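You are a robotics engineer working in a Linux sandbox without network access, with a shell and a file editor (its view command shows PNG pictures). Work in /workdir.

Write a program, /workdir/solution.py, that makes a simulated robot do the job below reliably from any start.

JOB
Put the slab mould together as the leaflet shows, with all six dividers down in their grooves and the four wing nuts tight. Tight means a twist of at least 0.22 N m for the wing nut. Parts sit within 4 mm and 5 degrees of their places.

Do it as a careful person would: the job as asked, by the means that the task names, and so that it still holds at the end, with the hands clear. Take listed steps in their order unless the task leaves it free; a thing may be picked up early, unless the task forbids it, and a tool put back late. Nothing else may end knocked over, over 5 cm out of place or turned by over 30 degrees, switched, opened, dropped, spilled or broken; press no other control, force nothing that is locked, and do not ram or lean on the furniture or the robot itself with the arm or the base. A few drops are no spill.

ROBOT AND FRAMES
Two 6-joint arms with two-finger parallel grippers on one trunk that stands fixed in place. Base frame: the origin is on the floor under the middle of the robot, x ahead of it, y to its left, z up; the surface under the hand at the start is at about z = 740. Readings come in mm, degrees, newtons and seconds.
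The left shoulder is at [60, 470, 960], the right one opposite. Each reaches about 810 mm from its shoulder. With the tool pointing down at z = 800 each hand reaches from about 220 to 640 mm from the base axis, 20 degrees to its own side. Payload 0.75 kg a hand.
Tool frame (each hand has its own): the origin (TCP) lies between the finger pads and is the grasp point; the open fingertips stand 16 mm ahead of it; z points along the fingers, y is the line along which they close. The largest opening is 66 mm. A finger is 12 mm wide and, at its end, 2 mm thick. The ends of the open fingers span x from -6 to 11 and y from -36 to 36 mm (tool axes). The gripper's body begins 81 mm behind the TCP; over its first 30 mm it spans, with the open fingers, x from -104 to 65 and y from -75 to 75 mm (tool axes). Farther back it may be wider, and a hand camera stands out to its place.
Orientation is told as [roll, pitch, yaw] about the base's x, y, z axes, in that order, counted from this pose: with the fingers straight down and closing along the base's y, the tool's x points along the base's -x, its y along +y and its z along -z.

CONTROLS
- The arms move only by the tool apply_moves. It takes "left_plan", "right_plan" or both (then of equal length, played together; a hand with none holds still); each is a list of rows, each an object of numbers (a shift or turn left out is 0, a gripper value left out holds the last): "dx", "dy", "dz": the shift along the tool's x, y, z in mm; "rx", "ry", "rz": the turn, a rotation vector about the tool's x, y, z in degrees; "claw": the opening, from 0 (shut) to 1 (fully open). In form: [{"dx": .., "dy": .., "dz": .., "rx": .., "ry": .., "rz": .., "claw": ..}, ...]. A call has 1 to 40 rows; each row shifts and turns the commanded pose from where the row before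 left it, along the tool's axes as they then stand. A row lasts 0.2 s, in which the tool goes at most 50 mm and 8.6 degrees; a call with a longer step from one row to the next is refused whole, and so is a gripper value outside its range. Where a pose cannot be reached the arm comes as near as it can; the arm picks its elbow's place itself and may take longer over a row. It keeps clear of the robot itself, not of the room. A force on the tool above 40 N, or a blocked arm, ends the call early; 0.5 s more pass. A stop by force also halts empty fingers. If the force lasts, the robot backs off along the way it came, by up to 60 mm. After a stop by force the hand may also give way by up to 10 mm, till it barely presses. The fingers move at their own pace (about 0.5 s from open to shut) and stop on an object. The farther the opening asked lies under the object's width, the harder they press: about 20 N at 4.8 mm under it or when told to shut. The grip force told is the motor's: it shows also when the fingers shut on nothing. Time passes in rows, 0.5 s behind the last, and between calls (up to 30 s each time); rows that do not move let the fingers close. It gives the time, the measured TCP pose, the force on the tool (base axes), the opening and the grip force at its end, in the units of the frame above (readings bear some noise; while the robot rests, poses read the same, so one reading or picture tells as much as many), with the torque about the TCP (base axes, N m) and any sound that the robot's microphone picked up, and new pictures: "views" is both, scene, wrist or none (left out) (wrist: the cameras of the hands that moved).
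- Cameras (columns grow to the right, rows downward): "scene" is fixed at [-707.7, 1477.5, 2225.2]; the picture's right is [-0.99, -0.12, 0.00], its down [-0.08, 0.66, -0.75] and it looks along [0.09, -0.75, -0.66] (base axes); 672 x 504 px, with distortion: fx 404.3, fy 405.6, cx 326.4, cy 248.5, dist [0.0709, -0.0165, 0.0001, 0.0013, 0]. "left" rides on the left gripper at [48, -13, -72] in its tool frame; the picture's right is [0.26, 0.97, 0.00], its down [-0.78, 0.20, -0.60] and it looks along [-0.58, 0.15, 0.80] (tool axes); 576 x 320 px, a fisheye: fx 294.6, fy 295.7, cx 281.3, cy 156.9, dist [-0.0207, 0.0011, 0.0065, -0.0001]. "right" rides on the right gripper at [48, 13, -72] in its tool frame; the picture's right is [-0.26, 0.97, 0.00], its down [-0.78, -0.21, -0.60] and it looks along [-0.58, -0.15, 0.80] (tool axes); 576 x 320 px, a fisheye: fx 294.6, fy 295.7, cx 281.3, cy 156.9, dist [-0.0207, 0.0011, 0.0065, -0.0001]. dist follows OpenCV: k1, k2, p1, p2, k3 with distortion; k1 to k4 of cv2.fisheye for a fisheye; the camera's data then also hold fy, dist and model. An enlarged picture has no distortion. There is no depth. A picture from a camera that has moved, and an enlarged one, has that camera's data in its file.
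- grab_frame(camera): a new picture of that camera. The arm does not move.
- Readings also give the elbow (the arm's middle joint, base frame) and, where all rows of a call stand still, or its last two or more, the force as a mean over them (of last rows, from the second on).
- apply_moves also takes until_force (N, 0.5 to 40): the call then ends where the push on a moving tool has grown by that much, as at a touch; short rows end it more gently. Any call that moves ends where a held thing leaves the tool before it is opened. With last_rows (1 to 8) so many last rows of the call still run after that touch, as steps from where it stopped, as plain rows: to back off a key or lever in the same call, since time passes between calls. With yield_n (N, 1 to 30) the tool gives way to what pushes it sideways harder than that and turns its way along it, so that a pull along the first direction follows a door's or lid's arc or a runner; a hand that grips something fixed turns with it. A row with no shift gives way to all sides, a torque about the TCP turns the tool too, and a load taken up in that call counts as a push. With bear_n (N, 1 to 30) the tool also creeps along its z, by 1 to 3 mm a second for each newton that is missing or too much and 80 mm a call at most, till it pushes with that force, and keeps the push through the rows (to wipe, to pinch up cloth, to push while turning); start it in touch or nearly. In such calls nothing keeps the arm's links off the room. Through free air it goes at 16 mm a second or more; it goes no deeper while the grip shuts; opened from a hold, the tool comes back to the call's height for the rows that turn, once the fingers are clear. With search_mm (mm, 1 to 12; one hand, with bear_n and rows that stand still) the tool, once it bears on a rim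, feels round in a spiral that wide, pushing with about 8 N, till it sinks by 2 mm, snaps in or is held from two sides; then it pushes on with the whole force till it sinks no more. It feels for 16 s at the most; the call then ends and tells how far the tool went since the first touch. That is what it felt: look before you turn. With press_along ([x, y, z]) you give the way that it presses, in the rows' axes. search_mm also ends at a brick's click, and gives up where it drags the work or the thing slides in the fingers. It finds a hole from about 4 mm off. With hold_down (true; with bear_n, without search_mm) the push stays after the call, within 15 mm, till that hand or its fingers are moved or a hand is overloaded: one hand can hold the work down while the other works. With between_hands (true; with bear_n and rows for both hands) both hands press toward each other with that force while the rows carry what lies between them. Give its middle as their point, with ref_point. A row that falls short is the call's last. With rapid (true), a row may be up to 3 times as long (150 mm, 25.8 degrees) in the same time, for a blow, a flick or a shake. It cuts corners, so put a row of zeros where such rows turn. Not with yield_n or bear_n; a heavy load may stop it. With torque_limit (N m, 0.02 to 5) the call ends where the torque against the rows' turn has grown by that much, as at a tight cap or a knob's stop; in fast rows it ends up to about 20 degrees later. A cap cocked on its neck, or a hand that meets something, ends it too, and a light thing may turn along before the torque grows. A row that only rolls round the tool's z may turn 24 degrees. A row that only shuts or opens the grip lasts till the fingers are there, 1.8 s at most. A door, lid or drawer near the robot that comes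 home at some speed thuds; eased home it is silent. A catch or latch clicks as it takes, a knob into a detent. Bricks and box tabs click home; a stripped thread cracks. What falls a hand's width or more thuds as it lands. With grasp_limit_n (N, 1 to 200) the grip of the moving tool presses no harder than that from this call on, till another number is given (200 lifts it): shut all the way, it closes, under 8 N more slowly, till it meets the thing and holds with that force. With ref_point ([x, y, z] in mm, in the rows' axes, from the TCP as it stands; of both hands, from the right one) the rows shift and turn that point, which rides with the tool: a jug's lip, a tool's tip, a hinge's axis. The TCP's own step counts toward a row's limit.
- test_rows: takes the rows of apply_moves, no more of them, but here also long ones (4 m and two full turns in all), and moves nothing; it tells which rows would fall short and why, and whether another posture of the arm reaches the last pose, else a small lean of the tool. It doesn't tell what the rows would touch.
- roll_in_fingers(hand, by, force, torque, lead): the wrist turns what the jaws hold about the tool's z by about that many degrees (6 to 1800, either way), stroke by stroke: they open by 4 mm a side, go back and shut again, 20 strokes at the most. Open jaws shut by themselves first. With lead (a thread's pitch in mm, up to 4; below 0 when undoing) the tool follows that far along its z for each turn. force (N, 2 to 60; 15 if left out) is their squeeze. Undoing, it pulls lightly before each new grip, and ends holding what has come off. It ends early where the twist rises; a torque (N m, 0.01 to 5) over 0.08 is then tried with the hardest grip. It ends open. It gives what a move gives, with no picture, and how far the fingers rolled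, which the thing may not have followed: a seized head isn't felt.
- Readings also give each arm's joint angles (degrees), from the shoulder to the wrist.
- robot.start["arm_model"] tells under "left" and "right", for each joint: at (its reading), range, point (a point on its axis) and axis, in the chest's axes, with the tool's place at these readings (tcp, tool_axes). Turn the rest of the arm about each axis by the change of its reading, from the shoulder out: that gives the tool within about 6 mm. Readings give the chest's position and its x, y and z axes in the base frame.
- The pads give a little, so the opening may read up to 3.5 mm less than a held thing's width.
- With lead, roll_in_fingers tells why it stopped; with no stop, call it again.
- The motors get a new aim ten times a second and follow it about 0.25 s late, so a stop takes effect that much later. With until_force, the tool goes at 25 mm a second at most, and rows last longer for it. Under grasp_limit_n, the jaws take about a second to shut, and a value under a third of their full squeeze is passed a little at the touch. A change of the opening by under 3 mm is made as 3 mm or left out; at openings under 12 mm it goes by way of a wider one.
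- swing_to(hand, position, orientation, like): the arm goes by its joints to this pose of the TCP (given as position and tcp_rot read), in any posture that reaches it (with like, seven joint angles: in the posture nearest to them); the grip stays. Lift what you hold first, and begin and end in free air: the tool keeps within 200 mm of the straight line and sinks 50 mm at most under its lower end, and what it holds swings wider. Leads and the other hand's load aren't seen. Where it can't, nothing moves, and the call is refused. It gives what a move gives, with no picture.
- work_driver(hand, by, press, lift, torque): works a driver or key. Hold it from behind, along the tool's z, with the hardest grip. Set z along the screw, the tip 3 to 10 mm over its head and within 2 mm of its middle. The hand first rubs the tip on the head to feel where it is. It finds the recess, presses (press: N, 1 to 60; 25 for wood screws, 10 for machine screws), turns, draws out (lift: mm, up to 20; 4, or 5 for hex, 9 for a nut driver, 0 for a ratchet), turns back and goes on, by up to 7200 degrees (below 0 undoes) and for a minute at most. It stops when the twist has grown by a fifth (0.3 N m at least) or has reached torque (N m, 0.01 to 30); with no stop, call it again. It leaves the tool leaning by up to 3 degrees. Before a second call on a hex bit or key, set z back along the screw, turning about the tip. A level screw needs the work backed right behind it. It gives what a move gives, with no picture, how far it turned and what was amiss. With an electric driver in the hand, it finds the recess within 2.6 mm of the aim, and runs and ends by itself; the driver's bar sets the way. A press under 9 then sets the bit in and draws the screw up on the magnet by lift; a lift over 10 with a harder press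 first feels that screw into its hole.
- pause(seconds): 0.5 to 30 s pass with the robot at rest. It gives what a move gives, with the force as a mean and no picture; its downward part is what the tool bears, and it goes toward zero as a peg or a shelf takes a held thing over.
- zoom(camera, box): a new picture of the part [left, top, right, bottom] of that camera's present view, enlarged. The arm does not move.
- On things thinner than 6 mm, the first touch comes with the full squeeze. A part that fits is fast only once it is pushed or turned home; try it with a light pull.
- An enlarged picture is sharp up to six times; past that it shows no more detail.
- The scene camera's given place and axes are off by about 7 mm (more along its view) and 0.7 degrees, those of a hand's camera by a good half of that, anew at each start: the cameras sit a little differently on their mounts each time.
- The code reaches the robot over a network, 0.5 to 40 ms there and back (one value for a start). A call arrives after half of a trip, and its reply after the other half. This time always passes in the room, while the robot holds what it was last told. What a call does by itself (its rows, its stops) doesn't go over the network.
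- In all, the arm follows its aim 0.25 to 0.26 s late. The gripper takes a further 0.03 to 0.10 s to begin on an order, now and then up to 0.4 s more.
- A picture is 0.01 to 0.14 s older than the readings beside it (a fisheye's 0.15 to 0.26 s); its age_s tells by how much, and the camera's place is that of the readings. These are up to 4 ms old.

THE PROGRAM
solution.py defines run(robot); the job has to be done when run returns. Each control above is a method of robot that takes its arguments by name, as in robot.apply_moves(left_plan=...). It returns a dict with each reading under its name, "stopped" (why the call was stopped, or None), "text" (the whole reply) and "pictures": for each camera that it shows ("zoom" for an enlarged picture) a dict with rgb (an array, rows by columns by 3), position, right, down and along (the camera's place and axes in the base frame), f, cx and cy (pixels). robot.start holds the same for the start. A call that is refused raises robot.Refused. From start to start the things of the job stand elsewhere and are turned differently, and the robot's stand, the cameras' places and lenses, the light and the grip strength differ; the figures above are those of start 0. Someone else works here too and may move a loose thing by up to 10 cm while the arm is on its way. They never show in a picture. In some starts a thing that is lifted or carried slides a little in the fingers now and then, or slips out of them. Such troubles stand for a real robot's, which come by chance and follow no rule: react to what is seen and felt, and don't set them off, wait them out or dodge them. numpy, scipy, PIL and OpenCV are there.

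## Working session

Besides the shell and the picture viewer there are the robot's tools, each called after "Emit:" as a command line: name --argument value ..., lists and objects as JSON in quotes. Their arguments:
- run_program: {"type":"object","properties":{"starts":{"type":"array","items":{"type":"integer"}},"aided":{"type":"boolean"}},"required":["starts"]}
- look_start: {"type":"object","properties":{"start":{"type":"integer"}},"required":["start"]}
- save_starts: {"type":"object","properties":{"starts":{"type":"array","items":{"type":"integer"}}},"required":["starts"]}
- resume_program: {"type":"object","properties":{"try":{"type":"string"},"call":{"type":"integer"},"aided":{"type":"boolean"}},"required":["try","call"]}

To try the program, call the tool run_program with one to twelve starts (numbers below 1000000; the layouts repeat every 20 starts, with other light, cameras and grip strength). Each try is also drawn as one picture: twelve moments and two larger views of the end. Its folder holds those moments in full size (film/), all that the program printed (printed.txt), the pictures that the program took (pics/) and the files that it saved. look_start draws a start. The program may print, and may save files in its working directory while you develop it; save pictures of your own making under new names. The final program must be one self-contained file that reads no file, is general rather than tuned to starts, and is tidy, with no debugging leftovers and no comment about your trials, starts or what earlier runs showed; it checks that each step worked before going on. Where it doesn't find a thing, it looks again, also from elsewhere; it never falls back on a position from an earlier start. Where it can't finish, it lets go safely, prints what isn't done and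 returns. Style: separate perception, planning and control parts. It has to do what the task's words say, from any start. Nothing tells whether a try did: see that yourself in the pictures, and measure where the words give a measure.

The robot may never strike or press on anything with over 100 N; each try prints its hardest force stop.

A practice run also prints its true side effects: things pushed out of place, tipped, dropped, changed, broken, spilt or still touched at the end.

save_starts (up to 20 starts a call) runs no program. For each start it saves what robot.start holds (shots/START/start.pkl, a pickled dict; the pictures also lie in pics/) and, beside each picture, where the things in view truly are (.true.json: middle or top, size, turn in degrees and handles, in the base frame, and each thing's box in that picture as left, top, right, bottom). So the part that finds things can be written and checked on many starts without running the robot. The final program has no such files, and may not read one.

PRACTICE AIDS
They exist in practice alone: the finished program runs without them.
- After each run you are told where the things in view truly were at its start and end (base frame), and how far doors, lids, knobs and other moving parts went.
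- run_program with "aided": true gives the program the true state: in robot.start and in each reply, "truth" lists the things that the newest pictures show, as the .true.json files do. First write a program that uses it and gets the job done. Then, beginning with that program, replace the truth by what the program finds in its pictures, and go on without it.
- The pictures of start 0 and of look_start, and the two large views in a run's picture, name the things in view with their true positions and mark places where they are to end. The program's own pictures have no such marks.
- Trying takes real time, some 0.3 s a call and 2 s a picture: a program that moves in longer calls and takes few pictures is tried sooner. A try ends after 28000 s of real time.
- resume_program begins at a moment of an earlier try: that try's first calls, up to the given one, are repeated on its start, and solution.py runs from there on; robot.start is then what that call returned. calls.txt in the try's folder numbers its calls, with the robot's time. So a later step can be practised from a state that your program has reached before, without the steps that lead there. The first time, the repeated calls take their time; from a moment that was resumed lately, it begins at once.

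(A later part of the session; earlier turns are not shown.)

```bash
cd /workdir; cat src/k_plan.py src/l_grips.py
```

```text
# ----------------------------------------------------------------------------
# Planning: reach, clearance and routes
# ----------------------------------------------------------------------------

STRETCH_LIMIT = 598.0
ROBOT_FRONT, ROBOT_TOP = 186.0, 835.0
STEEP, SLANT, FLAT = range(-28, 25, 4), (0, -8, 8, -16, 16, 24), (32, 40, 48)


def box_points(low, high, pitch):
    """Points over the faces of a box."""
    grid = np.array(list(itertools.product(*(np.linspace(a, b, int((b - a) / pitch) + 2) for a, b in zip(low, high)))))
    return grid[(np.isclose(grid, low) | np.isclose(grid, high)).any(1)]


def finger_points():
    sections, points = np.array(FINGER)[::-1], []
    for z in (17.0, 12, 6, 0, -7, -14, -21, -28, -38, -48, -58):
        x0, x1, y0, y1 = (np.interp(z, sections[:, 0], column) for column in sections[:, 1:].T)
        points += [(x, y, z) for x in np.linspace(x0, x1, 3 if z > -20 else 4) for y in (y0, y1)]
    return np.array(points)


FINGER_POINTS = finger_points()
PALM_POINTS = np.concatenate([box_points(*np.transpose(box), 26) for box in PALM])
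HAND_BOXES = np.array(PALM + [((-17, 17), (-35, 35), (-28, 16)), ((-28, 33), (-42, 42), (-76, -28))], float)


def hand_points(gap):
    finger = FINGER_POINTS + (0, gap / 2, 0)
    return np.r_[finger, finger * (1, -1, 1), PALM_POINTS]


def body_points(mesh, pitch=16):
    return np.concatenate([box_points(low, high, pitch) for low, high in mesh.solids])


class Room:
    """What stands in the way, as boxes."""

    def __init__(self, belief, leave=()):
        names = [name for name in belief.visible() if name not in leave and belief.carrier(name) is None]
        placed = [(inv(belief.pose(name)), box) for name in names for box in belief.bodies[name].mesh.solids]
        placed = placed or [(shift(z=-TABLE_Z), np.array([(200, -600, 0), (800, 600, 2 * STUD_TOP)]))]
        self.turns = np.array([T[:3, :3] for T, _ in placed])
        self.shifts = np.array([T[:3, 3] - box.mean(0) for T, box in placed])
        self.halves = np.array([(box[1] - box[0]) / 2 for _, box in placed])
        self.centres = -np.einsum("nji,nj->ni", self.turns, self.shifts)
        self.tops = self.centres[:, 2] + (np.abs(self.turns[:, :, 2]) * self.halves).sum(1)
        self.back = belief.back

    def clearance(self, points, table=True):
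        """The least distance from these points to anything; below zero inside it."""
        x, z = points[:, 0], points[:, 2]
        least = min(np.maximum(x - ROBOT_FRONT, z - ROBOT_TOP).min(), (self.back + 0.4 * (z - TABLE_Z) - x).min(), 40.0)
        if table:
            least = min(least, z.min() - TABLE_Z)
        points = points[z < self.tops.max() + 40]
        if len(points):
            near = norm(np.maximum(np.abs(self.centres - (points.min(0) + points.max(0)) / 2)
                                   - np.ptp(points, axis=0) / 2, 0)) < norm(self.halves) + 40
            if near.any():
                d = np.abs(points @ self.turns[near].transpose(0, 2, 1) + self.shifts[near, None]) - self.halves[near, None]
                least = min(least, (norm(np.maximum(d, 0)) + np.minimum(d.max(-1), 0)).min())
        return least


def ease(belief, hand, T):
    """How well a pose lies within the arm's reach and ranges (mm or degrees); below zero outside."""
    arm = belief.arms[hand]
    spare = STRETCH_LIMIT - arm.stretch(T)
    if spare < 0:
        return spare
    q = belief.readings_for(hand, T)
    return min(spare, 2 * (np.minimum(q - arm.low, arm.high - q).min() - 4), 2 * (q[4] - 12), 2 * (60 - q[1]) + 10)


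def raised(T, rise):
    """A tool's pose drawn back upward, square to the line along which its fingers close."""
    return shift(*rise * unit(UP - T[2, 1] * T[:3, 1])) @ T


def pulled_in(arm, T, limit=601.0):
    """The pose itself, or the nearest one at that height with the wrist within reach."""
    wrist = T[:3, 3] - arm.tool * T[:3, 2] - arm.shoulder
    allowed = np.sqrt(max(limit ** 2 - wrist[2] ** 2, 0))
    return shift(*-unit(wrist[:2]) * max(norm(wrist[:2]) - allowed, 0)) @ T


def route(belief, hand, start, end, points, floor):
    """Readings from start to the pose end that keep the hand's points above the height floor on the way."""
    arm = belief.arms[hand]

    def lifted(T, share=1.0):
        return pulled_in(arm, shift(z=share * max(floor - apply(T, points)[:, 2].min(), 0)) @ T)

    begin = arm.forward(belief.true_joints(hand, start))
    ends = [arm.inverse(lifted(T)) for T in (begin, end)]
    poses = [lifted(begin, share) for share in (0.33, 0.67)]
    poses += [lifted(arm.forward(q)) for q in np.linspace(*ends, int(np.abs(ends[1] - ends[0]).max() / 5) + 2)]
    poses += [lifted(end, share) for share in (0.67, 0.33, 0)]
    return unwound([start] + [belief.readings_for(hand, T) for T in poses])


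def unwound(path):
    path = np.array(path)
    path[:, 5] = np.unwrap(path[:, 5], period=360)
    return path


def viewpoint(belief, hand, target, distance, heading, leans):
    """A pose from which the hand's camera sees a point from a distance, at the first lean that is handy."""
    spot = apply(belief.bodies[hand + " camera"].local, distance * unit((0, -0.1, 1)))
    poses = [tool_pose(target, heading, lean) @ shift(*-spot) for lean in leans]
    spares = [min(ease(belief, hand, T), 20, apply(T, PALM_POINTS)[:, 0].min() - 150) for T in poses]
    return poses[int(np.argmax(spares))]


def hands_apart(first, second, gap=30.0):
    """The least distance between two hands at these poses."""
    points, least = hand_points(gap), np.inf
    for T in (inv(first) @ second, inv(second) @ first):
        d = np.abs(apply(T, points)[:, None] - HAND_BOXES.mean(2)) - np.ptp(HAND_BOXES, axis=2) / 2
        least = min(least, (norm(np.maximum(d, 0)) + np.minimum(d.max(-1), 0)).min())
    return least


def arm_balls(belief, hand, q, load):
    """Balls (x, y, z, radius) that cover the forearm, the hand and points on what it holds."""
    frames = belief.arms[hand].frames(belief.true_joints(hand, q))
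    forearm = np.linspace(frames[2][:3, 3], frames[3][:3, 3], 4)
    return np.r_[np.c_[forearm, np.full(4, 50)], [(*apply(frames[5], (-15, 0, -110)), 105), (*frames[5][:3, 3], 45)],
                 np.c_[apply(frames[5], load), np.full(len(load), 20)]]


def balls_apart(first, second):
    return (norm(first[:, None, :3] - second[:, :3]) - first[:, None, 3] - second[:, 3]).min()
# ----------------------------------------------------------------------------
# Planning: where the walls and dividers go and how they are held
# ----------------------------------------------------------------------------

PAD = np.array([3.0, 0.0, 11.0])
OPENING = {"side": 38.0, "end": 30.0, "long": 22.0, "short": 22.0}
GRIP_DEPTHS = {24.0: 0.0, 15.0: 14.0}  # how far under a part's top the pads are, and the cost of that
HOVER, LINE_UP, ENTRY_HOVER = 58.0, 38.0, 24.0
SEATING_PLACES = {"side": (0, 8, 16), "end": (0, 12, 30, 45), "long": (0, 8, 42, 50), "short": (0, 12, 46)}
PASSING_COST, HAND_SPACING = 30.0, 16.0
FACES, EDGES = 1, 2

# Each seat: the kind of part, its pose on the base, and the seats whose grooves hold it.
SIDES, ENDS = ("side -", "side +"), ("end -", "end +")
SEATS = {
    "side -": ("side", planar(0, -STUD_V, BASE_SIZE[2], 0), ()),
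    "side +": ("side", planar(0, STUD_V, BASE_SIZE[2], 180), ()),
    "end -": ("end", planar(-END_U, 0, BASE_SIZE[2], -90), SIDES),
    "end +": ("end", planar(END_U, 0, BASE_SIZE[2], 90), SIDES),
    **{f"long {k}": ("long", planar(0, v, BASE_SIZE[2], 0), ENDS) for k, v in enumerate((-LONG_V, LONG_V))},
    **{f"short {k}": ("short", planar(u, 0, BASE_SIZE[2], 90), SIDES) for k, u in enumerate(SHORT_U)},
}


def cheapest(options):
    return min(options, key=lambda option: option[0], default=(np.inf, None))


def ranked(options):
    """The options of finite cost, the cheapest first."""
    return sorted((option for option in options if option[0] < np.inf), key=lambda option: option[0])


def seat_pose(belief, seat, filled):
    """A seat in the world, following the grooves of the walls as they really stand."""
    kind, local, walls = SEATS[seat]
    base = belief.pose("base")
    if not walls:
        return base @ local
    misses = []
    for wall in walls:
        nominal = SEATS[wall][1]
        groove = apply(nominal, ((inv(nominal) @ local)[0, 3], 0, HEIGHT))
        misses.append(apply(inv(base @ local) @ belief.pose(filled[wall]) @ inv(nominal), groove))
    middle, span = (misses[0] + misses[1]) / 2, misses[1] - misses[0]
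    return base @ local @ planar(middle[0], middle[1], 0, np.arctan(span[1] / span[0]) / RAD)


def seat_turns(kind):
    """A divider fits either way round."""
    return (np.eye(4), rot_z(180)) if kind in ("long", "short") else (np.eye(4),)


def is_seated(belief, name, seat, within=3.0):
    kind = belief.bodies[name].kind
    corners = np.array([(x * LENGTH[kind] / 2, 0, z) for x in (-1, 1) for z in (0, HEIGHT)])
    return any(np.abs(apply(inv(seat @ turn) @ belief.pose(name), corners) - corners).max() < within
               for turn in seat_turns(kind))


def standing_places(belief, kind):
    """The slots and the seats in which a kind of part can stand."""
    return ([belief.pose(holder) @ shift(x, y, HOLDER_FLOOR) for holder, slots in SLOTS.items() for _, x, y in slots]
            + [belief.pose("base") @ local for part, local, _ in SEATS.values() if part == kind])


def entry_height(kind):
    """How far above its seat a part first meets the studs or grooves."""
    return STUD_TOP - BASE_SIZE[2] if kind == "side" else HEIGHT


def plate_grip(along, heading, lean, depth):
    """The tool's pose in the part's frame, with the pads on its faces."""
    return tool_pose((along, 0, HEIGHT - depth), heading, lean) @ shift(*-PAD)


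def pinched(grip):
    """The axis of a part along which a grip closes: FACES or EDGES."""
    return FACES if abs(grip[FACES, 1]) > 0.7 else EDGES


def opening_for(kind, grip):
    return OPENING[kind] if pinched(grip) == FACES else MAX_GAP - 1


def seating_grips(kind):
    """Grips (strain, pose in the part's frame) to seat a part with, the mildest first."""
    places = {sign * x for x in SEATING_PLACES[kind] for sign in (-1, 1)}
    return ranked((0.4 * abs(lean) + 0.012 * lean ** 2 + 0.3 * abs(along) + 0.01 * along ** 2 + GRIP_DEPTHS[depth],
                   plate_grip(along, heading, lean, depth)) for along, heading, lean, depth
                  in itertools.product(sorted(places), (0, 180), range(-32, 37, 4), GRIP_DEPTHS))


def outward_grips(along, leans, depth):
    """Grips (strain, pose) towards either end of a part and leaning that way."""
    return [(0.4 * lean, plate_grip(side * along, heading, lean * side * (1 if heading else -1), depth))
            for lean in leans for side in (-1, 1) for heading in (0, 180)]


def passing_grips(kind):
    """Grips that leave room for the other hand."""
    along = {"side": 60, "end": 72, "long": 92, "short": 74}[kind]
    return [(strain + cost, grip) for depth, cost in GRIP_DEPTHS.items()
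            for strain, grip in outward_grips(along, range(8, 45, 4), depth)]


def salvage_grips(kind):
    """Grips on a fallen part: across its edges, or on its faces from an end."""
    places = {"side": (0, 35, 50), "end": (0, 15, 50), "long": (0, 46, 92), "short": (0, 12, 50, 70)}[kind]
    for along, face, heading, lean, beyond in itertools.product(
            {sign * x for x in places for sign in (-1, 1)}, (-90, 90), (0, 180), range(-24, 25, 12), (6.0, 1.3)):
        flat = shift(along, 0, HEIGHT / 2) @ rot_x(face)
        yield (20 + 0.3 * abs(along) + 0.4 * abs(lean) - 2 * beyond,
               flat @ tool_pose((0, 0, -beyond), heading, lean) @ shift(-PAD[0], 0, -TIP_Z))
    if kind != "side":
        for depth, aside in itertools.product((13, 22, 31), (0, -4, 4)):
            for strain, grip in outward_grips(LENGTH[kind] / 2 - 7, range(40, 81, 10), depth):
                yield 30 + strain + abs(aside), shift(y=aside) @ grip


def discredit(belief, T):
    """The extra cost of a tool pose that is like one in which a grip has failed."""
    return 25.0 * sum(norm((T - failed)[:3, 3]) < 8 and (T * failed)[:3, :3].sum() > 2.9
                      for failed in belief.failed_grips)


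def access(belief, room, hand, T, gap, rises, least=2.5):
    """How unhandy it is to work at a pose and at these heights above it; inf where it can't be done."""
    spare = np.inf
    for rise in rises:
        spare = min(spare, ease(belief, hand, raised(T, rise)))
        if spare < least - 2.5:
            return np.inf
    clear = room.clearance(apply(T, hand_points(gap)))
    return np.inf if clear < least else 0.7 * max(22 - spare, 0) + 2 * max(6 - clear, 0) + discredit(belief, T)


def floor_access(belief, room, hand, T, gap):
    """The same for a pose whose fingertips may come down to the floor, though not close beside a step in it."""
    spare = min(ease(belief, hand, raised(T, rise)) for rise in (0, 45))
    if spare < 0:
        return np.inf
    points = hand_points(gap)
    z, points = points[:, 2], apply(T, points)
    tips, fingers, palm = (room.clearance(points[part]) for part in (z > 5, (z < 5) & (z > -60), z < -60))
    if tips < -0.8 or fingers < 1.0 or palm < 5:
        return np.inf
    beside = room.clearance(points[z > -60] + 5 * UP)
    return (0.7 * max(22 - spare, 0) + 1.2 * max(16 - palm, 0) + 4 * max(4 - beside, 0) ** 2
            + discredit(belief, T))


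def seating_cost(belief, room, hand, kind, seat, grip, least=2.5):
    """The cost of seating a part with a grip, and the better way round for it."""
    rises = (0, entry_height(kind) + ENTRY_HOVER)
    return cheapest((access(belief, room, hand, seat @ turn @ grip, THICKNESS[kind] + 10, rises, least), turn)
                    for turn in seat_turns(kind))


def seating_turn(belief, name, seat):
    """The way round in which a part can be seated as it is held; None if it needs another grip."""
    kind, grip = belief.bodies[name].kind, inv(belief.bodies[name].local)
    if pinched(grip) == FACES and abs(apply(grip, PAD)[0]) < max(SEATING_PLACES[kind]) + 14:
        cost, turn = seating_cost(belief, Room(belief), belief.carrier(name), kind, seat, grip, -2.5)
        return turn if cost < np.inf else None


def seating_holds(belief, room, kind, seat):
    """Holds (cost, hand, grip) with which a part can be seated."""
    return ranked((strain + seating_cost(belief, room, hand, kind, seat, grip)[0], hand, grip)
                  for (strain, grip), hand in itertools.product(seating_grips(kind), HANDS))


def meeting_place(belief, kind, grips):
    """A pose in the air for a part at which both hands reach their grips on it, or None."""
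    both = grips["left"] + grips["right"]
    level = rot_x(-np.arctan2(both[1, 2], -both[2, 2]) / RAD) @ shift(*-both[:3, 3] / 2)
    yaw = 90 - bearing(*(apply(level @ grips[hand], (0, 0, -100)) for hand in ("right", "left")))
    points = np.concatenate([body_points(MESHES[kind], 400), *(apply(grip, PALM_POINTS) for grip in grips.values())])
    options = [(0, None)]
    for x, y, turn, pitch in itertools.product((300, 340), (0, -40, 40), range(-45, 46, 15), (0, -12, 12)):
        T = planar(x, y, 0, turn) @ rot_x(pitch) @ rot_z(yaw) @ level
        T = shift(z=TABLE_Z + STUD_TOP + 30 - apply(T, points)[:, 2].min()) @ T
        spare = min(ease(belief, hand, raised(T @ grip, rise)) for hand, grip in grips.items() for rise in (0, HOVER))
        options.append((0.03 * abs(turn) + 0.2 * abs(pitch) - min(spare, 30), T))
    return cheapest(options)[1]


def plan_pass(belief, kind, holds, seatings, limit=np.inf):
    """The best (cost, one of the holds, the other hand's grip, the meeting place) for handing a part over.

    Where the other hand can't seat the part, it takes it in such a way that it can hand it back.
    """
    takings = [hold for hand in HANDS for hold in [hold for hold in seatings if hold[1] == hand][:60]]
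    takings += [(200 + strain, hand, grip) for strain, grip in passing_grips(kind) for hand in HANDS]
    pairs = ranked((PASSING_COST + hold[0] + cost, hold, grip) for hold in holds[:80]
                   for cost, hand, grip in takings if hand != hold[1])
    for cost, hold, grip in pairs:
        if cost >= limit:
            break
        giver, held = hold[1:3]
        if all(hands_apart(held, shift(z=rise) @ grip) > HAND_SPACING for rise in (0, HOVER / 2, HOVER)):
            meeting = meeting_place(belief, kind, {giver: held, OTHER[giver]: grip})
            if meeting is not None:
                return cost, hold, grip, meeting
    return np.inf, None, None, None


def plan_fetch(belief, names, seat):
    """The best (hand, grip, part) to take for a seat, to seat it straight away or by way of the other hand."""
    kind, rooms = belief.bodies[names[0]].kind, {name: Room(belief, [name]) for name in names}
    seatings = seating_holds(belief, Room(belief, names), kind, seat)

    def taking(name, hand, grip):
        T = belief.pose(name) @ grip
        if tilt_of(T @ TOOL_DOWN) > 75:
            return np.inf
        if pinched(grip) == EDGES:
            return floor_access(belief, rooms[name], hand, T, opening_for(kind, grip))
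        return access(belief, rooms[name], hand, T, OPENING[kind], (0, HOVER))

    best = (np.inf, None)
    for (cost, hand, grip), name in itertools.product(seatings, names):
        if cost < best[0]:
            best = cheapest([best, (cost + taking(name, hand, grip), hand, grip, name)])
    if best[0] > PASSING_COST:
        fallen = [name for name in names if belief.bodies[name].parent is None]
        grips = [(*grip, name) for grip in passing_grips(kind) for name in names]
        grips += [(*grip, name) for grip in salvage_grips(kind) for name in fallen]
        holds = ranked((strain + taking(name, hand, grip), hand, grip, name)
                       for strain, grip, name in grips for hand in HANDS)
        best = plan_pass(belief, kind, holds, seatings, best[0])[1] or best
    return best[1:] if best[0] < np.inf else None


def plan_rest(belief, name):
    """A pose in which a held plate can be left: in a free slot, or else on the bare table."""
    hand, body, room = belief.carrier(name), belief.bodies[name], Room(belief)
    points, held = body_points(body.mesh, 10), tool_pose((0, 0, 0), 0) @ body.local
    held = shift(z=TABLE_Z - apply(held, points)[:, 2].min()) @ held
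    places = [belief.pose(holder) @ planar(x, y, HOLDER_FLOOR, turn) for holder, slots in SLOTS.items()
              for kind, x, y in slots if kind == body.kind for turn in (0, 180)]
    places += [planar(x, y, 0, turn) @ held for x in (420, 360, 480, 540) for y in range(-400, 701, 50)
               for turn in (0, 45, -45, 90, -90)]
    for T in places:
        if (room.clearance(apply(shift(z=2) @ T, points)) > 0.5
                and access(belief, room, hand, T @ inv(body.local), body.mesh.high[1] + 20, (0, 45), -1.0) < np.inf):
            return T
    return None
```

Emit:
run_program --starts '[40,41,42,44,45,10,11,12,55,57,58,59]' --aided true

```text
start 40: the program ran to its end; ended at 335 s after 212 calls; force stops 0; side effects: none; picture: runs/028_start40/film.png
truly, at the start (base frame, mm): slab mould base middle [455.0, 31.0, 780.0], turned -86.0 degrees; mould side middle [412.0, 411.0, 775.0], turned 3.0 degrees; mould end middle [472.0, 318.0, 775.0], turned 3.0 degrees; long divider middle [378.0, -191.0, 775.0], turned 5.0 degrees; mould side middle [414.0, 361.0, 775.0], turned 3.0 degrees; mould end middle [474.0, 274.0, 775.0], turned 3.0 degrees; long divider middle [382.0, -231.0, 775.0], turned 5.0 degrees; short divider middle [385.0, -270.0, 775.0], turned 5.0 degrees; short divider middle [389.0, -310.0, 775.0], turned 5.0 degrees; short divider middle [392.0, -350.0, 775.0], turned 5.0 degrees; short divider middle [395.0, -390.0, 775.0], turned 5.0 degrees; wing nut middle [349.0, 314.0, 762.0], turned 3.0 degrees; wing nut middle [351.0, 267.0, 762.0], turned 3.0 degrees; wing nut middle [292.0, 311.0, 762.0], turned 3.0 degrees; wing nut middle [273.0, 242.0, 758.0], turned -9.0 degrees; divider holder middle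 [387.0, -290.0, 752.0], turned -85.0 degrees
truly, at the end (base frame, mm): slab mould base middle [365.0, 31.0, 780.0], turned -90.0 degrees; mould side middle [461.0, 32.0, 783.0], turned 90.0 degrees; mould end middle [471.0, 316.0, 775.0], turned 3.0 degrees; long divider middle [378.0, -191.0, 775.0], turned 5.0 degrees; mould side middle [270.0, 31.0, 783.0], turned -90.0 degrees; mould end middle [368.0, -88.0, 783.0], turned 0.0 degrees; long divider middle [382.0, -231.0, 775.0], turned 5.0 degrees; short divider middle [385.0, -270.0, 775.0], turned 5.0 degrees; short divider middle [389.0, -310.0, 775.0], turned 5.0 degrees; short divider middle [392.0, -350.0, 775.0], turned 5.0 degrees; short divider middle [395.0, -390.0, 775.0], turned 5.0 degrees; wing nut middle [349.0, 313.0, 762.0], turned 3.0 degrees; wing nut middle [351.0, 266.0, 762.0], turned 3.0 degrees; wing nut middle [292.0, 310.0, 762.0], turned 3.0 degrees; wing nut middle [270.0, 241.0, 758.0], turned -9.0 degrees; wall holder middle [415.0, 340.0, 752.0], turned -87.0 degrees
#194 end +: the end #1 has slipped out of the hand
#211 end +: no hand can take the end #1
#211 end +: no hand can take the end #1
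#211 end +: no hand can take the end #1
#211 end +: no hand can take the end #1
#211 end +: no hand can take the end #1
#212 Not done: end +, long 0, long 1, short 0, short 1, short 2, short 3, wing nut 1, wing nut 2, wing nut 3, wing nut 4
ns/028_start40 calls 212 pics 84 real 468 cpu 41 done 6

start 41: the program ran to its end; ended at 481 s after 285 calls; force stops 0; side effects: none; picture: runs/028_start41/film.png
truly, at the start (base frame, mm): slab mould base middle [544.0, 28.0, 780.0], turned 9.0 degrees; mould side middle [555.0, 453.0, 775.0], turned 1.0 degrees; mould end middle [613.0, 359.0, 775.0], turned 1.0 degrees; long divider middle [526.0, -152.0, 775.0], turned 4.0 degrees; mould side middle [557.0, 403.0, 775.0], turned 1.0 degrees; mould end middle [614.0, 315.0, 775.0], turned 1.0 degrees; long divider middle [529.0, -192.0, 775.0], turned 4.0 degrees; short divider middle [532.0, -232.0, 775.0], turned 4.0 degrees; short divider middle [535.0, -272.0, 775.0], turned 4.0 degrees; short divider middle [538.0, -312.0, 775.0], turned 4.0 degrees; short divider middle [541.0, -352.0, 775.0], turned 4.0 degrees; wing nut middle [490.0, 358.0, 762.0], turned 1.0 degrees; wing nut middle [491.0, 311.0, 762.0], turned 1.0 degrees; wing nut middle [433.0, 356.0, 762.0], turned 1.0 degrees; wing nut middle [422.0, 277.0, 750.0], turned -118.0 degrees; divider holder middle [533.0, -252.0, 752.0], turned -86.0 degrees
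truly, at the end (base frame, mm): slab mould base middle [513.0, 110.0, 780.0], turned 41.0 degrees; mould side middle [556.0, 496.0, 775.0], turned 13.0 degrees; mould end middle [636.0, 415.0, 775.0], turned 13.0 degrees; long divider middle [526.0, -153.0, 775.0], turned 4.0 degrees; mould side middle [556.0, 448.0, 774.0], turned 12.0 degrees; mould end middle [642.0, 373.0, 775.0], turned 13.0 degrees; long divider middle [529.0, -193.0, 775.0], turned 4.0 degrees; short divider middle [532.0, -232.0, 775.0], turned 4.0 degrees; short divider middle [535.0, -272.0, 775.0], turned 4.0 degrees; short divider middle [538.0, -312.0, 775.0], turned 4.0 degrees; short divider middle [541.0, -352.0, 775.0], turned 4.0 degrees; wing nut middle [512.0, 388.0, 762.0], turned 13.0 degrees; wing nut middle [523.0, 342.0, 762.0], turned 13.0 degrees; wing nut middle [457.0, 374.0, 762.0], turned 13.0 degrees; wing nut middle [463.0, 324.0, 758.0], turned 5.0 degrees; wall holder middle [573.0, 429.0, 752.0], turned -77.0 degrees
#86 placing the base: the base is not where it was
#111 placing the base: the wall holder is not where it was
#118 placing the base: the wall holder is not where it was
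#124 placing the base: the wall holder is not where it was
#131 placing the base: the wall holder is not where it was
#139 placing the base: the wall holder is not where it was
#159 side -: the divider holder is not where it was
#172 side -: the divider holder is not where it was
#184 side -: the divider holder is not where it was
#197 side -: the divider holder is not where it was
#239 side -: the divider holder is not where it was
#252 side -: the divider holder is not where it was
#254 letting go: the base is not where it was
#259 letting go: the wall holder is not where it was
#274 letting go: the wall holder can't be found
#285 Not done: side -, side +, end -, end +, long 0, long 1, short 0, short 1, short 2, short 3, wing nut 1, wing nut 2, wing nut 3, wing nut 4
ns/028_start41 calls 285 pics 112 real 673 cpu 58 done 2

start 42: the program ran to its end; ended at 1653 s after 1042 calls; force stops 0; side effects: none; picture: runs/028_start42/film.png
truly, at the start (base frame, mm): slab mould base middle [491.0, 84.0, 780.0], turned -90.0 degrees; mould side middle [476.0, 453.0, 775.0], turned -12.0 degrees; mould end middle [510.0, 348.0, 775.0], turned -12.0 degrees; long divider middle [435.0, -150.0, 775.0], turned 8.0 degrees; mould side middle [466.0, 404.0, 775.0], turned -12.0 degrees; mould end middle [502.0, 305.0, 775.0], turned -12.0 degrees; long divider middle [440.0, -190.0, 775.0], turned 8.0 degrees; short divider middle [446.0, -230.0, 775.0], turned 8.0 degrees; short divider middle [451.0, -269.0, 775.0], turned 8.0 degrees; short divider middle [456.0, -309.0, 775.0], turned 8.0 degrees; short divider middle [462.0, -349.0, 775.0], turned 8.0 degrees; wing nut middle [390.0, 375.0, 762.0], turned -12.0 degrees; wing nut middle [381.0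, 329.0, 762.0], turned -12.0 degrees; wing nut middle [320.0, 378.0, 758.0], turned -83.0 degrees; wing nut middle [311.0, 311.0, 750.0], turned 98.0 degrees; divider holder middle [448.0, -249.0, 752.0], turned -82.0 degrees
truly, at the end (base frame, mm): slab mould base middle [358.0, 61.0, 780.0], turned -89.0 degrees; mould side middle [454.0, 61.0, 783.0], turned 90.0 degrees; mould end middle [359.0, 180.0, 783.0], turned -179.0 degrees; long divider middle [390.0, 61.0, 783.0], turned -90.0 degrees; mould side middle [263.0, 59.0, 783.0], turned -90.0 degrees; mould end middle [361.0, -58.0, 783.0], turned 1.0 degrees; long divider middle [332.0, 60.0, 783.0], turned -90.0 degrees; short divider middle [361.0, -8.0, 783.0], turned -179.0 degrees; short divider middle [360.0, 37.0, 783.0], turned 1.0 degrees; short divider middle [360.0, 83.0, 783.0], turned -179.0 degrees; short divider middle [360.0, 129.0, 783.0], turned -179.0 degrees; wing nut middle [455.0, -77.0, 820.0], turned -9.0 degrees; wing nut middle [262.0, 199.0, 820.0], turned 64.0 degrees; wing nut middle [452.0, 201.0, 820.0], turned -89.0 degrees; wing nut middle [265.0, -79.0, 820.0], turned 2.0 degrees; wall holder middle [460.0, 381.0, 752.0], turned -101.0 degrees
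#534 standing the nuts up: the nut #2 has slipped out of the hand
#1042 The mould is together and its nuts are tight.
ns/028_start42 calls 1042 pics 338 real 2761 cpu 112 done 19

start 44: the program ran to its end; ended at 1815 s after 1098 calls; force stops 0; side effects: none; picture: runs/028_start44/film.png
truly, at the start (base frame, mm): slab mould base middle [543.0, 157.0, 780.0], turned -89.0 degrees; mould side middle [518.0, 555.0, 775.0], turned -11.0 degrees; mould end middle [553.0, 450.0, 775.0], turned -11.0 degrees; long divider middle [512.0, -52.0, 775.0], turned -1.0 degrees; mould side middle [508.0, 506.0, 775.0], turned -11.0 degrees; mould end middle [545.0, 407.0, 775.0], turned -11.0 degrees; long divider middle [512.0, -92.0, 775.0], turned -1.0 degrees; short divider middle [511.0, -132.0, 775.0], turned -1.0 degrees; short divider middle [510.0, -172.0, 775.0], turned -1.0 degrees; short divider middle [509.0, -212.0, 775.0], turned -1.0 degrees; short divider middle [508.0, -252.0, 775.0], turned -1.0 degrees; wing nut middle [516.0, 380.0, 751.0], turned 174.0 degrees; wing nut middle [424.0, 430.0, 762.0], turned -11.0 degrees; wing nut middle [416.0, 478.0, 758.0], turned 138.0 degrees; wing nut middle [360.0, 466.0, 758.0], turned -122.0 degrees; divider holder middle [510.0, -152.0, 752.0], turned -91.0 degrees
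truly, at the end (base frame, mm): slab mould base middle [361.0, 224.0, 780.0], turned -92.0 degrees; mould side middle [456.0, 220.0, 783.0], turned 88.0 degrees; mould end middle [366.0, 342.0, 783.0], turned 178.0 degrees; long divider middle [391.0, 223.0, 783.0], turned 88.0 degrees; mould side middle [267.0, 227.0, 783.0], turned -92.0 degrees; mould end middle [358.0, 104.0, 783.0], turned -2.0 degrees; long divider middle [333.0, 224.0, 783.0], turned 88.0 degrees; short divider middle [360.0, 154.0, 783.0], turned 178.0 degrees; short divider middle [361.0, 201.0, 783.0], turned 178.0 degrees; short divider middle [363.0, 246.0, 783.0], turned 178.0 degrees; short divider middle [364.0, 292.0, 783.0], turned 178.0 degrees; wing nut middle [261.0, 88.0, 820.0], turned 50.0 degrees; wing nut middle [461.0, 359.0, 820.0], turned 113.0 degrees; wing nut middle [451.0, 81.0, 820.0], turned -99.0 degrees; wing nut middle [271.0, 366.0, 820.0], turned -78.0 degrees; wall holder middle [504.0, 486.0, 752.0], turned -101.0 degrees
#643 wing nut 1: the nut #0 is not where it was
#1098 The mould is together and its nuts are tight.
ns/028_start44 calls 1098 pics 355 real 2888 cpu 123 done 19

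start 45: the program ran to its end; ended at 1635 s after 1001 calls; force stops 0; side effects: none; picture: runs/028_start45/film.png
truly, at the start (base frame, mm): slab mould base middle [537.0, 194.0, 780.0], turned -92.0 degrees; mould side middle [480.0, 560.0, 775.0], turned 9.0 degrees; mould end middle [550.0, 474.0, 775.0], turned 9.0 degrees; long divider middle [512.0, -43.0, 775.0], turned 8.0 degrees; mould side middle [488.0, 511.0, 775.0], turned 9.0 degrees; mould end middle [557.0, 431.0, 775.0], turned 9.0 degrees; long divider middle [518.0, -83.0, 775.0], turned 8.0 degrees; short divider middle [524.0, -122.0, 775.0], turned 8.0 degrees; short divider middle [530.0, -162.0, 775.0], turned 8.0 degrees; short divider middle [536.0, -201.0, 775.0], turned 8.0 degrees; short divider middle [541.0, -241.0, 775.0], turned 8.0 degrees; wing nut middle [428.0, 456.0, 762.0], turned 9.0 degrees; wing nut middle [436.0, 410.0, 762.0], turned 9.0 degrees; wing nut middle [361.0, 446.0, 758.0], turned -14.0 degrees; wing nut middle [380.0, 401.0, 762.0], turned 9.0 degrees; divider holder middle [527.0, -142.0, 752.0], turned -82.0 degrees
truly, at the end (base frame, mm): slab mould base middle [359.0, 199.0, 780.0], turned -89.0 degrees; mould side middle [454.0, 200.0, 783.0], turned 91.0 degrees; mould end middle [358.0, 318.0, 783.0], turned -179.0 degrees; long divider middle [389.0, 199.0, 783.0], turned 91.0 degrees; mould side middle [265.0, 197.0, 783.0], turned -89.0 degrees; mould end middle [361.0, 79.0, 783.0], turned 1.0 degrees; long divider middle [331.0, 198.0, 783.0], turned 91.0 degrees; short divider middle [360.0, 129.0, 783.0], turned -179.0 degrees; short divider middle [359.0, 175.0, 783.0], turned -179.0 degrees; short divider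 middle [359.0, 221.0, 783.0], turned -179.0 degrees; short divider middle [359.0, 267.0, 783.0], turned -179.0 degrees; wing nut middle [262.0, 337.0, 820.0], turned 83.0 degrees; wing nut middle [456.0, 61.0, 820.0], turned 88.0 degrees; wing nut middle [452.0, 339.0, 820.0], turned -72.0 degrees; wing nut middle [266.0, 59.0, 820.0], turned 47.0 degrees; wall holder middle [492.0, 491.0, 752.0], turned -81.0 degrees
#785 wing nut 3: the nut #2 is not where it was
#1001 The mould is together and its nuts are tight.
ns/028_start45 calls 1001 pics 310 real 2652 cpu 101 done 19

start 10: the program ran to its end; ended at 1697 s after 1047 calls; force stops 0; side effects: none; picture: runs/028_start10/film.png
truly, at the start (base frame, mm): slab mould base middle [503.0, 84.0, 780.0], turned -92.0 degrees; mould side middle [432.0, 447.0, 775.0], turned 6.0 degrees; mould end middle [496.0, 358.0, 775.0], turned 6.0 degrees; long divider middle [501.0, -139.0, 775.0], turned -6.0 degrees; mould side middle [437.0, 398.0, 775.0], turned 6.0 degrees; mould end middle [501.0, 314.0, 775.0], turned 6.0 degrees; long divider middle [497.0, -179.0, 775.0], turned -6.0 degrees; short divider middle [493.0, -219.0, 775.0], turned -6.0 degrees; short divider middle [489.0, -259.0, 775.0], turned -6.0 degrees; short divider middle [485.0, -299.0, 775.0], turned -6.0 degrees; short divider middle [481.0, -338.0, 775.0], turned -6.0 degrees; wing nut middle [374.0, 347.0, 762.0], turned 6.0 degrees; wing nut middle [375.0, 288.0, 758.0], turned 125.0 degrees; wing nut middle [317.0, 341.0, 762.0], turned 6.0 degrees; wing nut middle [322.0, 294.0, 762.0], turned 6.0 degrees; divider holder middle [491.0, -239.0, 752.0], turned -96.0 degrees
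truly, at the end (base frame, mm): slab mould base middle [370.0, 75.0, 780.0], turned -90.0 degrees; mould side middle [465.0, 75.0, 783.0], turned 90.0 degrees; mould end middle [371.0, 193.0, 783.0], turned -179.0 degrees; long divider middle [400.0, 75.0, 783.0], turned 90.0 degrees; mould side middle [275.0, 74.0, 783.0], turned -90.0 degrees; mould end middle [372.0, -45.0, 783.0], turned 0.0 degrees; long divider middle [342.0, 74.0, 783.0], turned 90.0 degrees; short divider middle [371.0, 6.0, 783.0], turned -179.0 degrees; short divider middle [372.0, 52.0, 783.0], turned 0.0 degrees; short divider middle [371.0, 97.0, 783.0], turned -180.0 degrees; short divider middle [371.0, 143.0, 783.0], turned -180.0 degrees; wing nut middle [464.0, 214.0, 820.0], turned 93.0 degrees; wing nut middle [465.0, -64.0, 820.0], turned -26.0 degrees; wing nut middle [275.0, -65.0, 820.0], turned 8.0 degrees; wing nut middle [274.0, 213.0, 820.0], turned 76.0 degrees; wall holder middle [440.0, 377.0, 752.0], turned -84.0 degrees
#294 long 0: the long #0 has slipped out of the hand
#716 wing nut 2: the nut #1 is not where it was
#1047 The mould is together and its nuts are tight.
ns/028_start10 calls 1047 pics 350 real 2792 cpu 119 done 19

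start 11: the program ran to its end; ended at 785 s after 488 calls; force stops 0; side effects: none; picture: runs/028_start11/film.png
truly, at the start (base frame, mm): slab mould base middle [476.0, 212.0, 780.0], turned -88.0 degrees; mould side middle [460.0, 590.0, 775.0], turned 0.0 degrees; mould end middle [515.0, 494.0, 775.0], turned 0.0 degrees; long divider middle [462.0, 5.0, 775.0], turned 1.0 degrees; mould side middle [460.0, 540.0, 775.0], turned 0.0 degrees; mould end middle [515.0, 450.0, 775.0], turned 0.0 degrees; long divider middle [463.0, -35.0, 775.0], turned 1.0 degrees; short divider middle [463.0, -75.0, 775.0], turned 1.0 degrees; short divider middle [464.0, -115.0, 775.0], turned 1.0 degrees; short divider middle [465.0, -155.0, 775.0], turned 1.0 degrees; short divider middle [465.0, -195.0, 775.0], turned 1.0 degrees; wing nut middle [392.0, 496.0, 762.0], turned 0.0 degrees; wing nut middle [392.0, 449.0, 762.0], turned 0.0 degrees; wing nut middle [308.0, 474.0, 758.0], turned 88.0 degrees; wing nut middle [342.0, 415.0, 749.0], turned 148.0 degrees; divider holder middle [464.0, -95.0, 752.0], turned -89.0 degrees
truly, at the end (base frame, mm): slab mould base middle [373.0, 229.0, 780.0], turned -90.0 degrees; mould side middle [278.0, 230.0, 783.0], turned -90.0 degrees; mould end middle [375.0, 349.0, 783.0], turned 180.0 degrees; long divider middle [403.0, 230.0, 783.0], turned 89.0 degrees; mould side middle [468.0, 230.0, 783.0], turned 90.0 degrees; mould end middle [373.0, 110.0, 783.0], turned 0.0 degrees; long divider middle [345.0, 230.0, 783.0], turned 89.0 degrees; short divider middle [373.0, 160.0, 783.0], turned 180.0 degrees; short divider middle [373.0, 208.0, 783.0], turned 180.0 degrees; short divider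 middle [375.0, 253.0, 783.0], turned 180.0 degrees; short divider middle [419.0, 46.0, 765.0], turned 0.0 degrees; wing nut middle [392.0, 496.0, 762.0], turned 0.0 degrees; wing nut middle [391.0, 448.0, 762.0], turned 12.0 degrees; wing nut middle [351.0, 467.0, 758.0], turned -56.0 degrees; wall holder middle [460.0, 520.0, 752.0], turned -90.0 degrees
#481 short 3: a place is out of the right hand's reach
#481 short 3: a place is out of the right hand's reach
#481 short 3: a place is out of the right hand's reach
#481 short 3: a place is out of the right hand's reach
#481 short 3: a place is out of the right hand's reach
#481 short 3: a place is out of the right hand's reach
#488 Not done: short 3, wing nut 1, wing nut 2, wing nut 3, wing nut 4
ns/028_start11 calls 488 pics 194 real 1091 cpu 74 done 12

start 12: the program ran to its end; ended at 2770 s after 1937 calls; force stops 0; side effects: sm nut3 on the floor; picture: runs/028_start12/film.png
truly, at the start (base frame, mm): slab mould base middle [489.0, 130.0, 780.0], turned -85.0 degrees; mould side middle [467.0, 490.0, 775.0], turned -4.0 degrees; mould end middle [515.0, 390.0, 775.0], turned -4.0 degrees; long divider middle [480.0, -90.0, 775.0], turned 3.0 degrees; mould side middle [463.0, 440.0, 775.0], turned -4.0 degrees; mould end middle [512.0, 346.0, 775.0], turned -4.0 degrees; long divider middle [482.0, -130.0, 775.0], turned 3.0 degrees; short divider middle [484.0, -170.0, 775.0], turned 3.0 degrees; short divider middle [486.0, -210.0, 775.0], turned 3.0 degrees; short divider middle [488.0, -250.0, 775.0], turned 3.0 degrees; short divider middle [490.0, -290.0, 775.0], turned 3.0 degrees; wing nut middle [392.0, 401.0, 762.0], turned -4.0 degrees; wing nut middle [337.0,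 397.0, 758.0], turned 176.0 degrees; wing nut middle [463.0, 524.0, 751.0], turned -3.0 degrees; wing nut middle [312.0, 326.0, 749.0], turned 149.0 degrees; divider holder middle [485.0, -190.0, 752.0], turned -87.0 degrees
truly, at the end (base frame, mm): slab mould base middle [348.0, 101.0, 780.0], turned -92.0 degrees; mould side middle [254.0, 104.0, 783.0], turned -92.0 degrees; mould end middle [355.0, 219.0, 783.0], turned 178.0 degrees; long divider middle [379.0, 100.0, 783.0], turned 87.0 degrees; mould side middle [443.0, 97.0, 783.0], turned 87.0 degrees; mould end middle [344.0, -19.0, 783.0], turned -2.0 degrees; long divider middle [321.0, 102.0, 783.0], turned 87.0 degrees; short divider middle [346.0, 31.0, 783.0], turned 178.0 degrees; short divider middle [348.0, 77.0, 783.0], turned -2.0 degrees; short divider middle [351.0, 123.0, 783.0], turned 178.0 degrees; short divider middle [353.0, 169.0, 783.0], turned 178.0 degrees; wing nut middle [259.0, 244.0, 820.0], turned 79.0 degrees; wing nut middle [437.0, -42.0, 820.0], turned 156.0 degrees; wing nut middle [247.0, -34.0, 820.0], turned -122.0 degrees; wing nut middle [-75.0, 482.0, 8.0], turned 61.0 degrees; wall holder middle [461.0, 418.0, 752.0], turned -94.0 degrees
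#77 gathering the nuts: the nut #2 has slipped out of the hand
#103 gathering the nuts: the nut #2 has slipped out of the hand
#695 standing the nuts up: the nut #2 is not where it was
#1471 wing nut 4: the nut #2 is not where it was
#1492 wing nut 4: the nut #2 is not where it was
#1653 wing nut 4: the nut #2 is not where it was
#1860 wing nut 4: no further nut can be found and reached
#1895 wing nut 4: no further nut can be found and reached
#1929 wing nut 4: no further nut can be found and reached
#1937 Not done: wing nut 4
ns/028_start12 calls 1937 pics 1122 real 4495 cpu 748 done 18

start 55: the program ran to its end; ended at 1591 s after 1003 calls; force stops 0; side effects: none; picture: runs/028_start55/film.png
truly, at the start (base frame, mm): slab mould base middle [524.0, 61.0, 780.0], turned 91.0 degrees; mould side middle [516.0, 464.0, 775.0], turned -7.0 degrees; mould end middle [559.0, 362.0, 775.0], turned -7.0 degrees; long divider middle [488.0, -148.0, 775.0], turned -6.0 degrees; mould side middle [510.0, 414.0, 775.0], turned -7.0 degrees; mould end middle [554.0, 318.0, 775.0], turned -7.0 degrees; long divider middle [484.0, -188.0, 775.0], turned -6.0 degrees; short divider middle [480.0, -228.0, 775.0], turned -6.0 degrees; short divider middle [476.0, -268.0, 775.0], turned -6.0 degrees; short divider middle [472.0, -307.0, 775.0], turned -6.0 degrees; short divider middle [468.0, -347.0, 775.0], turned -6.0 degrees; wing nut middle [437.0, 379.0, 762.0], turned -7.0 degrees; wing nut middle [431.0, 332.0, 762.0], turned -7.0 degrees; wing nut middle [380.0, 386.0, 762.0], turned -7.0 degrees; wing nut middle [375.0, 339.0, 762.0], turned -7.0 degrees; divider holder middle [478.0, -248.0, 752.0], turned -96.0 degrees
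truly, at the end (base frame, mm): slab mould base middle [424.0, 60.0, 780.0], turned 81.0 degrees; mould side middle [518.0, 45.0, 783.0], turned 81.0 degrees; mould end middle [443.0, 177.0, 783.0], turned 171.0 degrees; long divider middle [453.0, 55.0, 783.0], turned 81.0 degrees; mould side middle [329.0, 74.0, 783.0], turned -99.0 degrees; mould end middle [406.0, -58.0, 783.0], turned -8.0 degrees; long divider middle [396.0, 64.0, 783.0], turned 81.0 degrees; short divider middle [414.0, -8.0, 783.0], turned 172.0 degrees; short divider middle [421.0, 37.0, 783.0], turned 172.0 degrees; short divider middle [428.0, 82.0, 783.0], turned 171.0 degrees; short divider middle [435.0, 128.0, 783.0], turned 171.0 degrees; wing nut middle [496.0, -92.0, 820.0], turned -8.0 degrees; wing nut middle [351.0, 212.0, 820.0], turned 85.0 degrees; wing nut middle [539.0, 183.0, 820.0], turned 79.0 degrees; wing nut middle [309.0, -63.0, 820.0], turned 2.0 degrees; wall holder middle [507.0, 394.0, 752.0], turned -97.0 degrees
#1003 The mould is together and its nuts are tight.
ns/028_start55 calls 1003 pics 313 real 2695 cpu 100 done 19

start 57: the program ran to its end; ended at 1512 s after 964 calls; force stops 0; side effects: none; picture: runs/028_start57/film.png
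truly, at the start (base frame, mm): slab mould base middle [483.0, 61.0, 780.0], turned -96.0 degrees; mould side middle [451.0, 464.0, 775.0], turned 4.0 degrees; mould end middle [513.0, 372.0, 775.0], turned 4.0 degrees; long divider middle [455.0, -145.0, 775.0], turned 0.0 degrees; mould side middle [455.0, 414.0, 775.0], turned 4.0 degrees; mould end middle [516.0, 328.0, 775.0], turned 4.0 degrees; long divider middle [455.0, -185.0, 775.0], turned 0.0 degrees; short divider middle [455.0, -225.0, 775.0], turned 0.0 degrees; short divider middle [455.0, -265.0, 775.0], turned 0.0 degrees; short divider middle [455.0, -305.0, 775.0], turned 0.0 degrees; short divider middle [455.0, -345.0, 775.0], turned 0.0 degrees; wing nut middle [390.0, 366.0, 762.0], turned 4.0 degrees; wing nut middle [393.0, 319.0, 762.0], turned 4.0 degrees; wing nut middle [333.0, 362.0, 762.0], turned 4.0 degrees; wing nut middle [312.0, 303.0, 758.0], turned 51.0 degrees; divider holder middle [455.0, -245.0, 752.0], turned -90.0 degrees
truly, at the end (base frame, mm): slab mould base middle [382.0, 62.0, 780.0], turned -90.0 degrees; mould side middle [477.0, 61.0, 783.0], turned 90.0 degrees; mould end middle [385.0, 181.0, 783.0], turned 179.0 degrees; long divider middle [354.0, 62.0, 783.0], turned -91.0 degrees; mould side middle [287.0, 63.0, 783.0], turned -90.0 degrees; mould end middle [382.0, -58.0, 783.0], turned 0.0 degrees; long divider middle [412.0, 61.0, 783.0], turned -91.0 degrees; short divider middle [382.0, -7.0, 783.0], turned 180.0 degrees; short divider middle [382.0, 39.0, 783.0], turned -1.0 degrees; short divider middle [384.0, 84.0, 783.0], turned 179.0 degrees; short divider middle [384.0, 130.0, 783.0], turned 179.0 degrees; wing nut middle [288.0, 202.0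, 820.0], turned 70.0 degrees; wing nut middle [476.0, -78.0, 820.0], turned -33.0 degrees; wing nut middle [478.0, 200.0, 820.0], turned 92.0 degrees; wing nut middle [286.0, -76.0, 820.0], turned -172.0 degrees; wall holder middle [456.0, 394.0, 752.0], turned -86.0 degrees
#964 The mould is together and its nuts are tight.
ns/028_start57 calls 964 pics 305 real 2508 cpu 100 done 19

start 58: the program ran to its end; ended at 1610 s after 1051 calls; force stops 0; side effects: none; picture: runs/028_start58/film.png
truly, at the start (base frame, mm): slab mould base middle [552.0, 31.0, 780.0], turned -94.0 degrees; mould side middle [482.0, 407.0, 775.0], turned 10.0 degrees; mould end middle [553.0, 323.0, 775.0], turned 10.0 degrees; long divider middle [519.0, -187.0, 775.0], turned 2.0 degrees; mould side middle [491.0, 358.0, 775.0], turned 10.0 degrees; mould end middle [561.0, 280.0, 775.0], turned 10.0 degrees; long divider middle [521.0, -227.0, 775.0], turned 2.0 degrees; short divider middle [522.0, -267.0, 775.0], turned 2.0 degrees; short divider middle [523.0, -307.0, 775.0], turned 2.0 degrees; short divider middle [525.0, -347.0, 775.0], turned 2.0 degrees; short divider middle [526.0, -387.0, 775.0], turned 2.0 degrees; wing nut middle [432.0, 303.0, 762.0], turned 10.0 degrees; wing nut middle [440.0, 256.0, 762.0], turned 10.0 degrees; wing nut middle [376.0, 292.0, 762.0], turned 10.0 degrees; wing nut middle [365.0, 228.0, 758.0], turned -125.0 degrees; divider holder middle [523.0, -287.0, 752.0], turned -88.0 degrees
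truly, at the end (base frame, mm): slab mould base middle [408.0, 13.0, 780.0], turned -91.0 degrees; mould side middle [504.0, 11.0, 783.0], turned 89.0 degrees; mould end middle [411.0, 131.0, 783.0], turned 179.0 degrees; long divider middle [438.0, 12.0, 783.0], turned 89.0 degrees; mould side middle [313.0, 14.0, 783.0], turned -91.0 degrees; mould end middle [406.0, -107.0, 783.0], turned -1.0 degrees; long divider middle [380.0, 13.0, 783.0], turned -91.0 degrees; short divider middle [407.0, -56.0, 783.0], turned 179.0 degrees; short divider middle [408.0, -10.0, 783.0], turned 179.0 degrees; short divider middle [409.0, 36.0, 783.0], turned -1.0 degrees; short divider middle [410.0, 81.0, 783.0], turned 179.0 degrees; wing nut middle [315.0, 153.0, 820.0], turned 66.0 degrees; wing nut middle [501.0, -128.0, 820.0], turned -20.0 degrees; wing nut middle [505.0, 150.0, 820.0], turned 84.0 degrees; wing nut middle [311.0, -125.0, 820.0], turned 179.0 degrees; wall holder middle [494.0, 341.0, 752.0], turned -80.0 degrees
#1051 The mould is together and its nuts are tight.
ns/028_start58 calls 1051 pics 333 real 2701 cpu 110 done 19

start 59: the program ran to its end; ended at 1452 s after 913 calls; force stops 0; side effects: none; picture: runs/028_start59/film.png
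truly, at the start (base frame, mm): slab mould base middle [494.0, 18.0, 780.0], turned -97.0 degrees; mould side middle [448.0, 421.0, 775.0], turned 0.0 degrees; mould end middle [502.0, 324.0, 775.0], turned 0.0 degrees; long divider middle [486.0, -204.0, 775.0], turned -2.0 degrees; mould side middle [448.0, 371.0, 775.0], turned 0.0 degrees; mould end middle [502.0, 280.0, 775.0], turned 0.0 degrees; long divider middle [484.0, -244.0, 775.0], turned -2.0 degrees; short divider middle [482.0, -284.0, 775.0], turned -2.0 degrees; short divider middle [480.0, -324.0, 775.0], turned -2.0 degrees; short divider middle [479.0, -364.0, 775.0], turned -2.0 degrees; short divider middle [477.0, -404.0, 775.0], turned -2.0 degrees; wing nut middle [379.0, 327.0, 762.0], turned 0.0 degrees; wing nut middle [379.0, 280.0, 762.0], turned 0.0 degrees; wing nut middle [322.0, 327.0, 762.0], turned 0.0 degrees; wing nut middle [322.0, 280.0, 762.0], turned 0.0 degrees; divider holder middle [481.0, -304.0, 752.0], turned -92.0 degrees
truly, at the end (base frame, mm): slab mould base middle [371.0, 26.0, 780.0], turned -90.0 degrees; mould side middle [466.0, 26.0, 783.0], turned 90.0 degrees; mould end middle [371.0, 145.0, 783.0], turned 180.0 degrees; long divider middle [401.0, 26.0, 783.0], turned -90.0 degrees; mould side middle [275.0, 26.0, 783.0], turned -90.0 degrees; mould end middle [371.0, -93.0, 783.0], turned 0.0 degrees; long divider middle [342.0, 26.0, 783.0], turned -90.0 degrees; short divider middle [371.0, -43.0, 783.0], turned -180.0 degrees; short divider middle [371.0, 3.0, 783.0], turned -180.0 degrees; short divider middle [371.0, 49.0, 783.0], turned 0.0 degrees; short divider middle [371.0, 94.0, 783.0], turned -180.0 degrees; wing nut middle [276.0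, 165.0, 820.0], turned 69.0 degrees; wing nut middle [465.0, -113.0, 820.0], turned -17.0 degrees; wing nut middle [466.0, 165.0, 820.0], turned 90.0 degrees; wing nut middle [275.0, -113.0, 820.0], turned 0.0 degrees; wall holder middle [447.0, 349.0, 752.0], turned -90.0 degrees
#913 The mould is together and its nuts are tight.
ns/028_start59 calls 913 pics 287 real 2510 cpu 94 done 19
```

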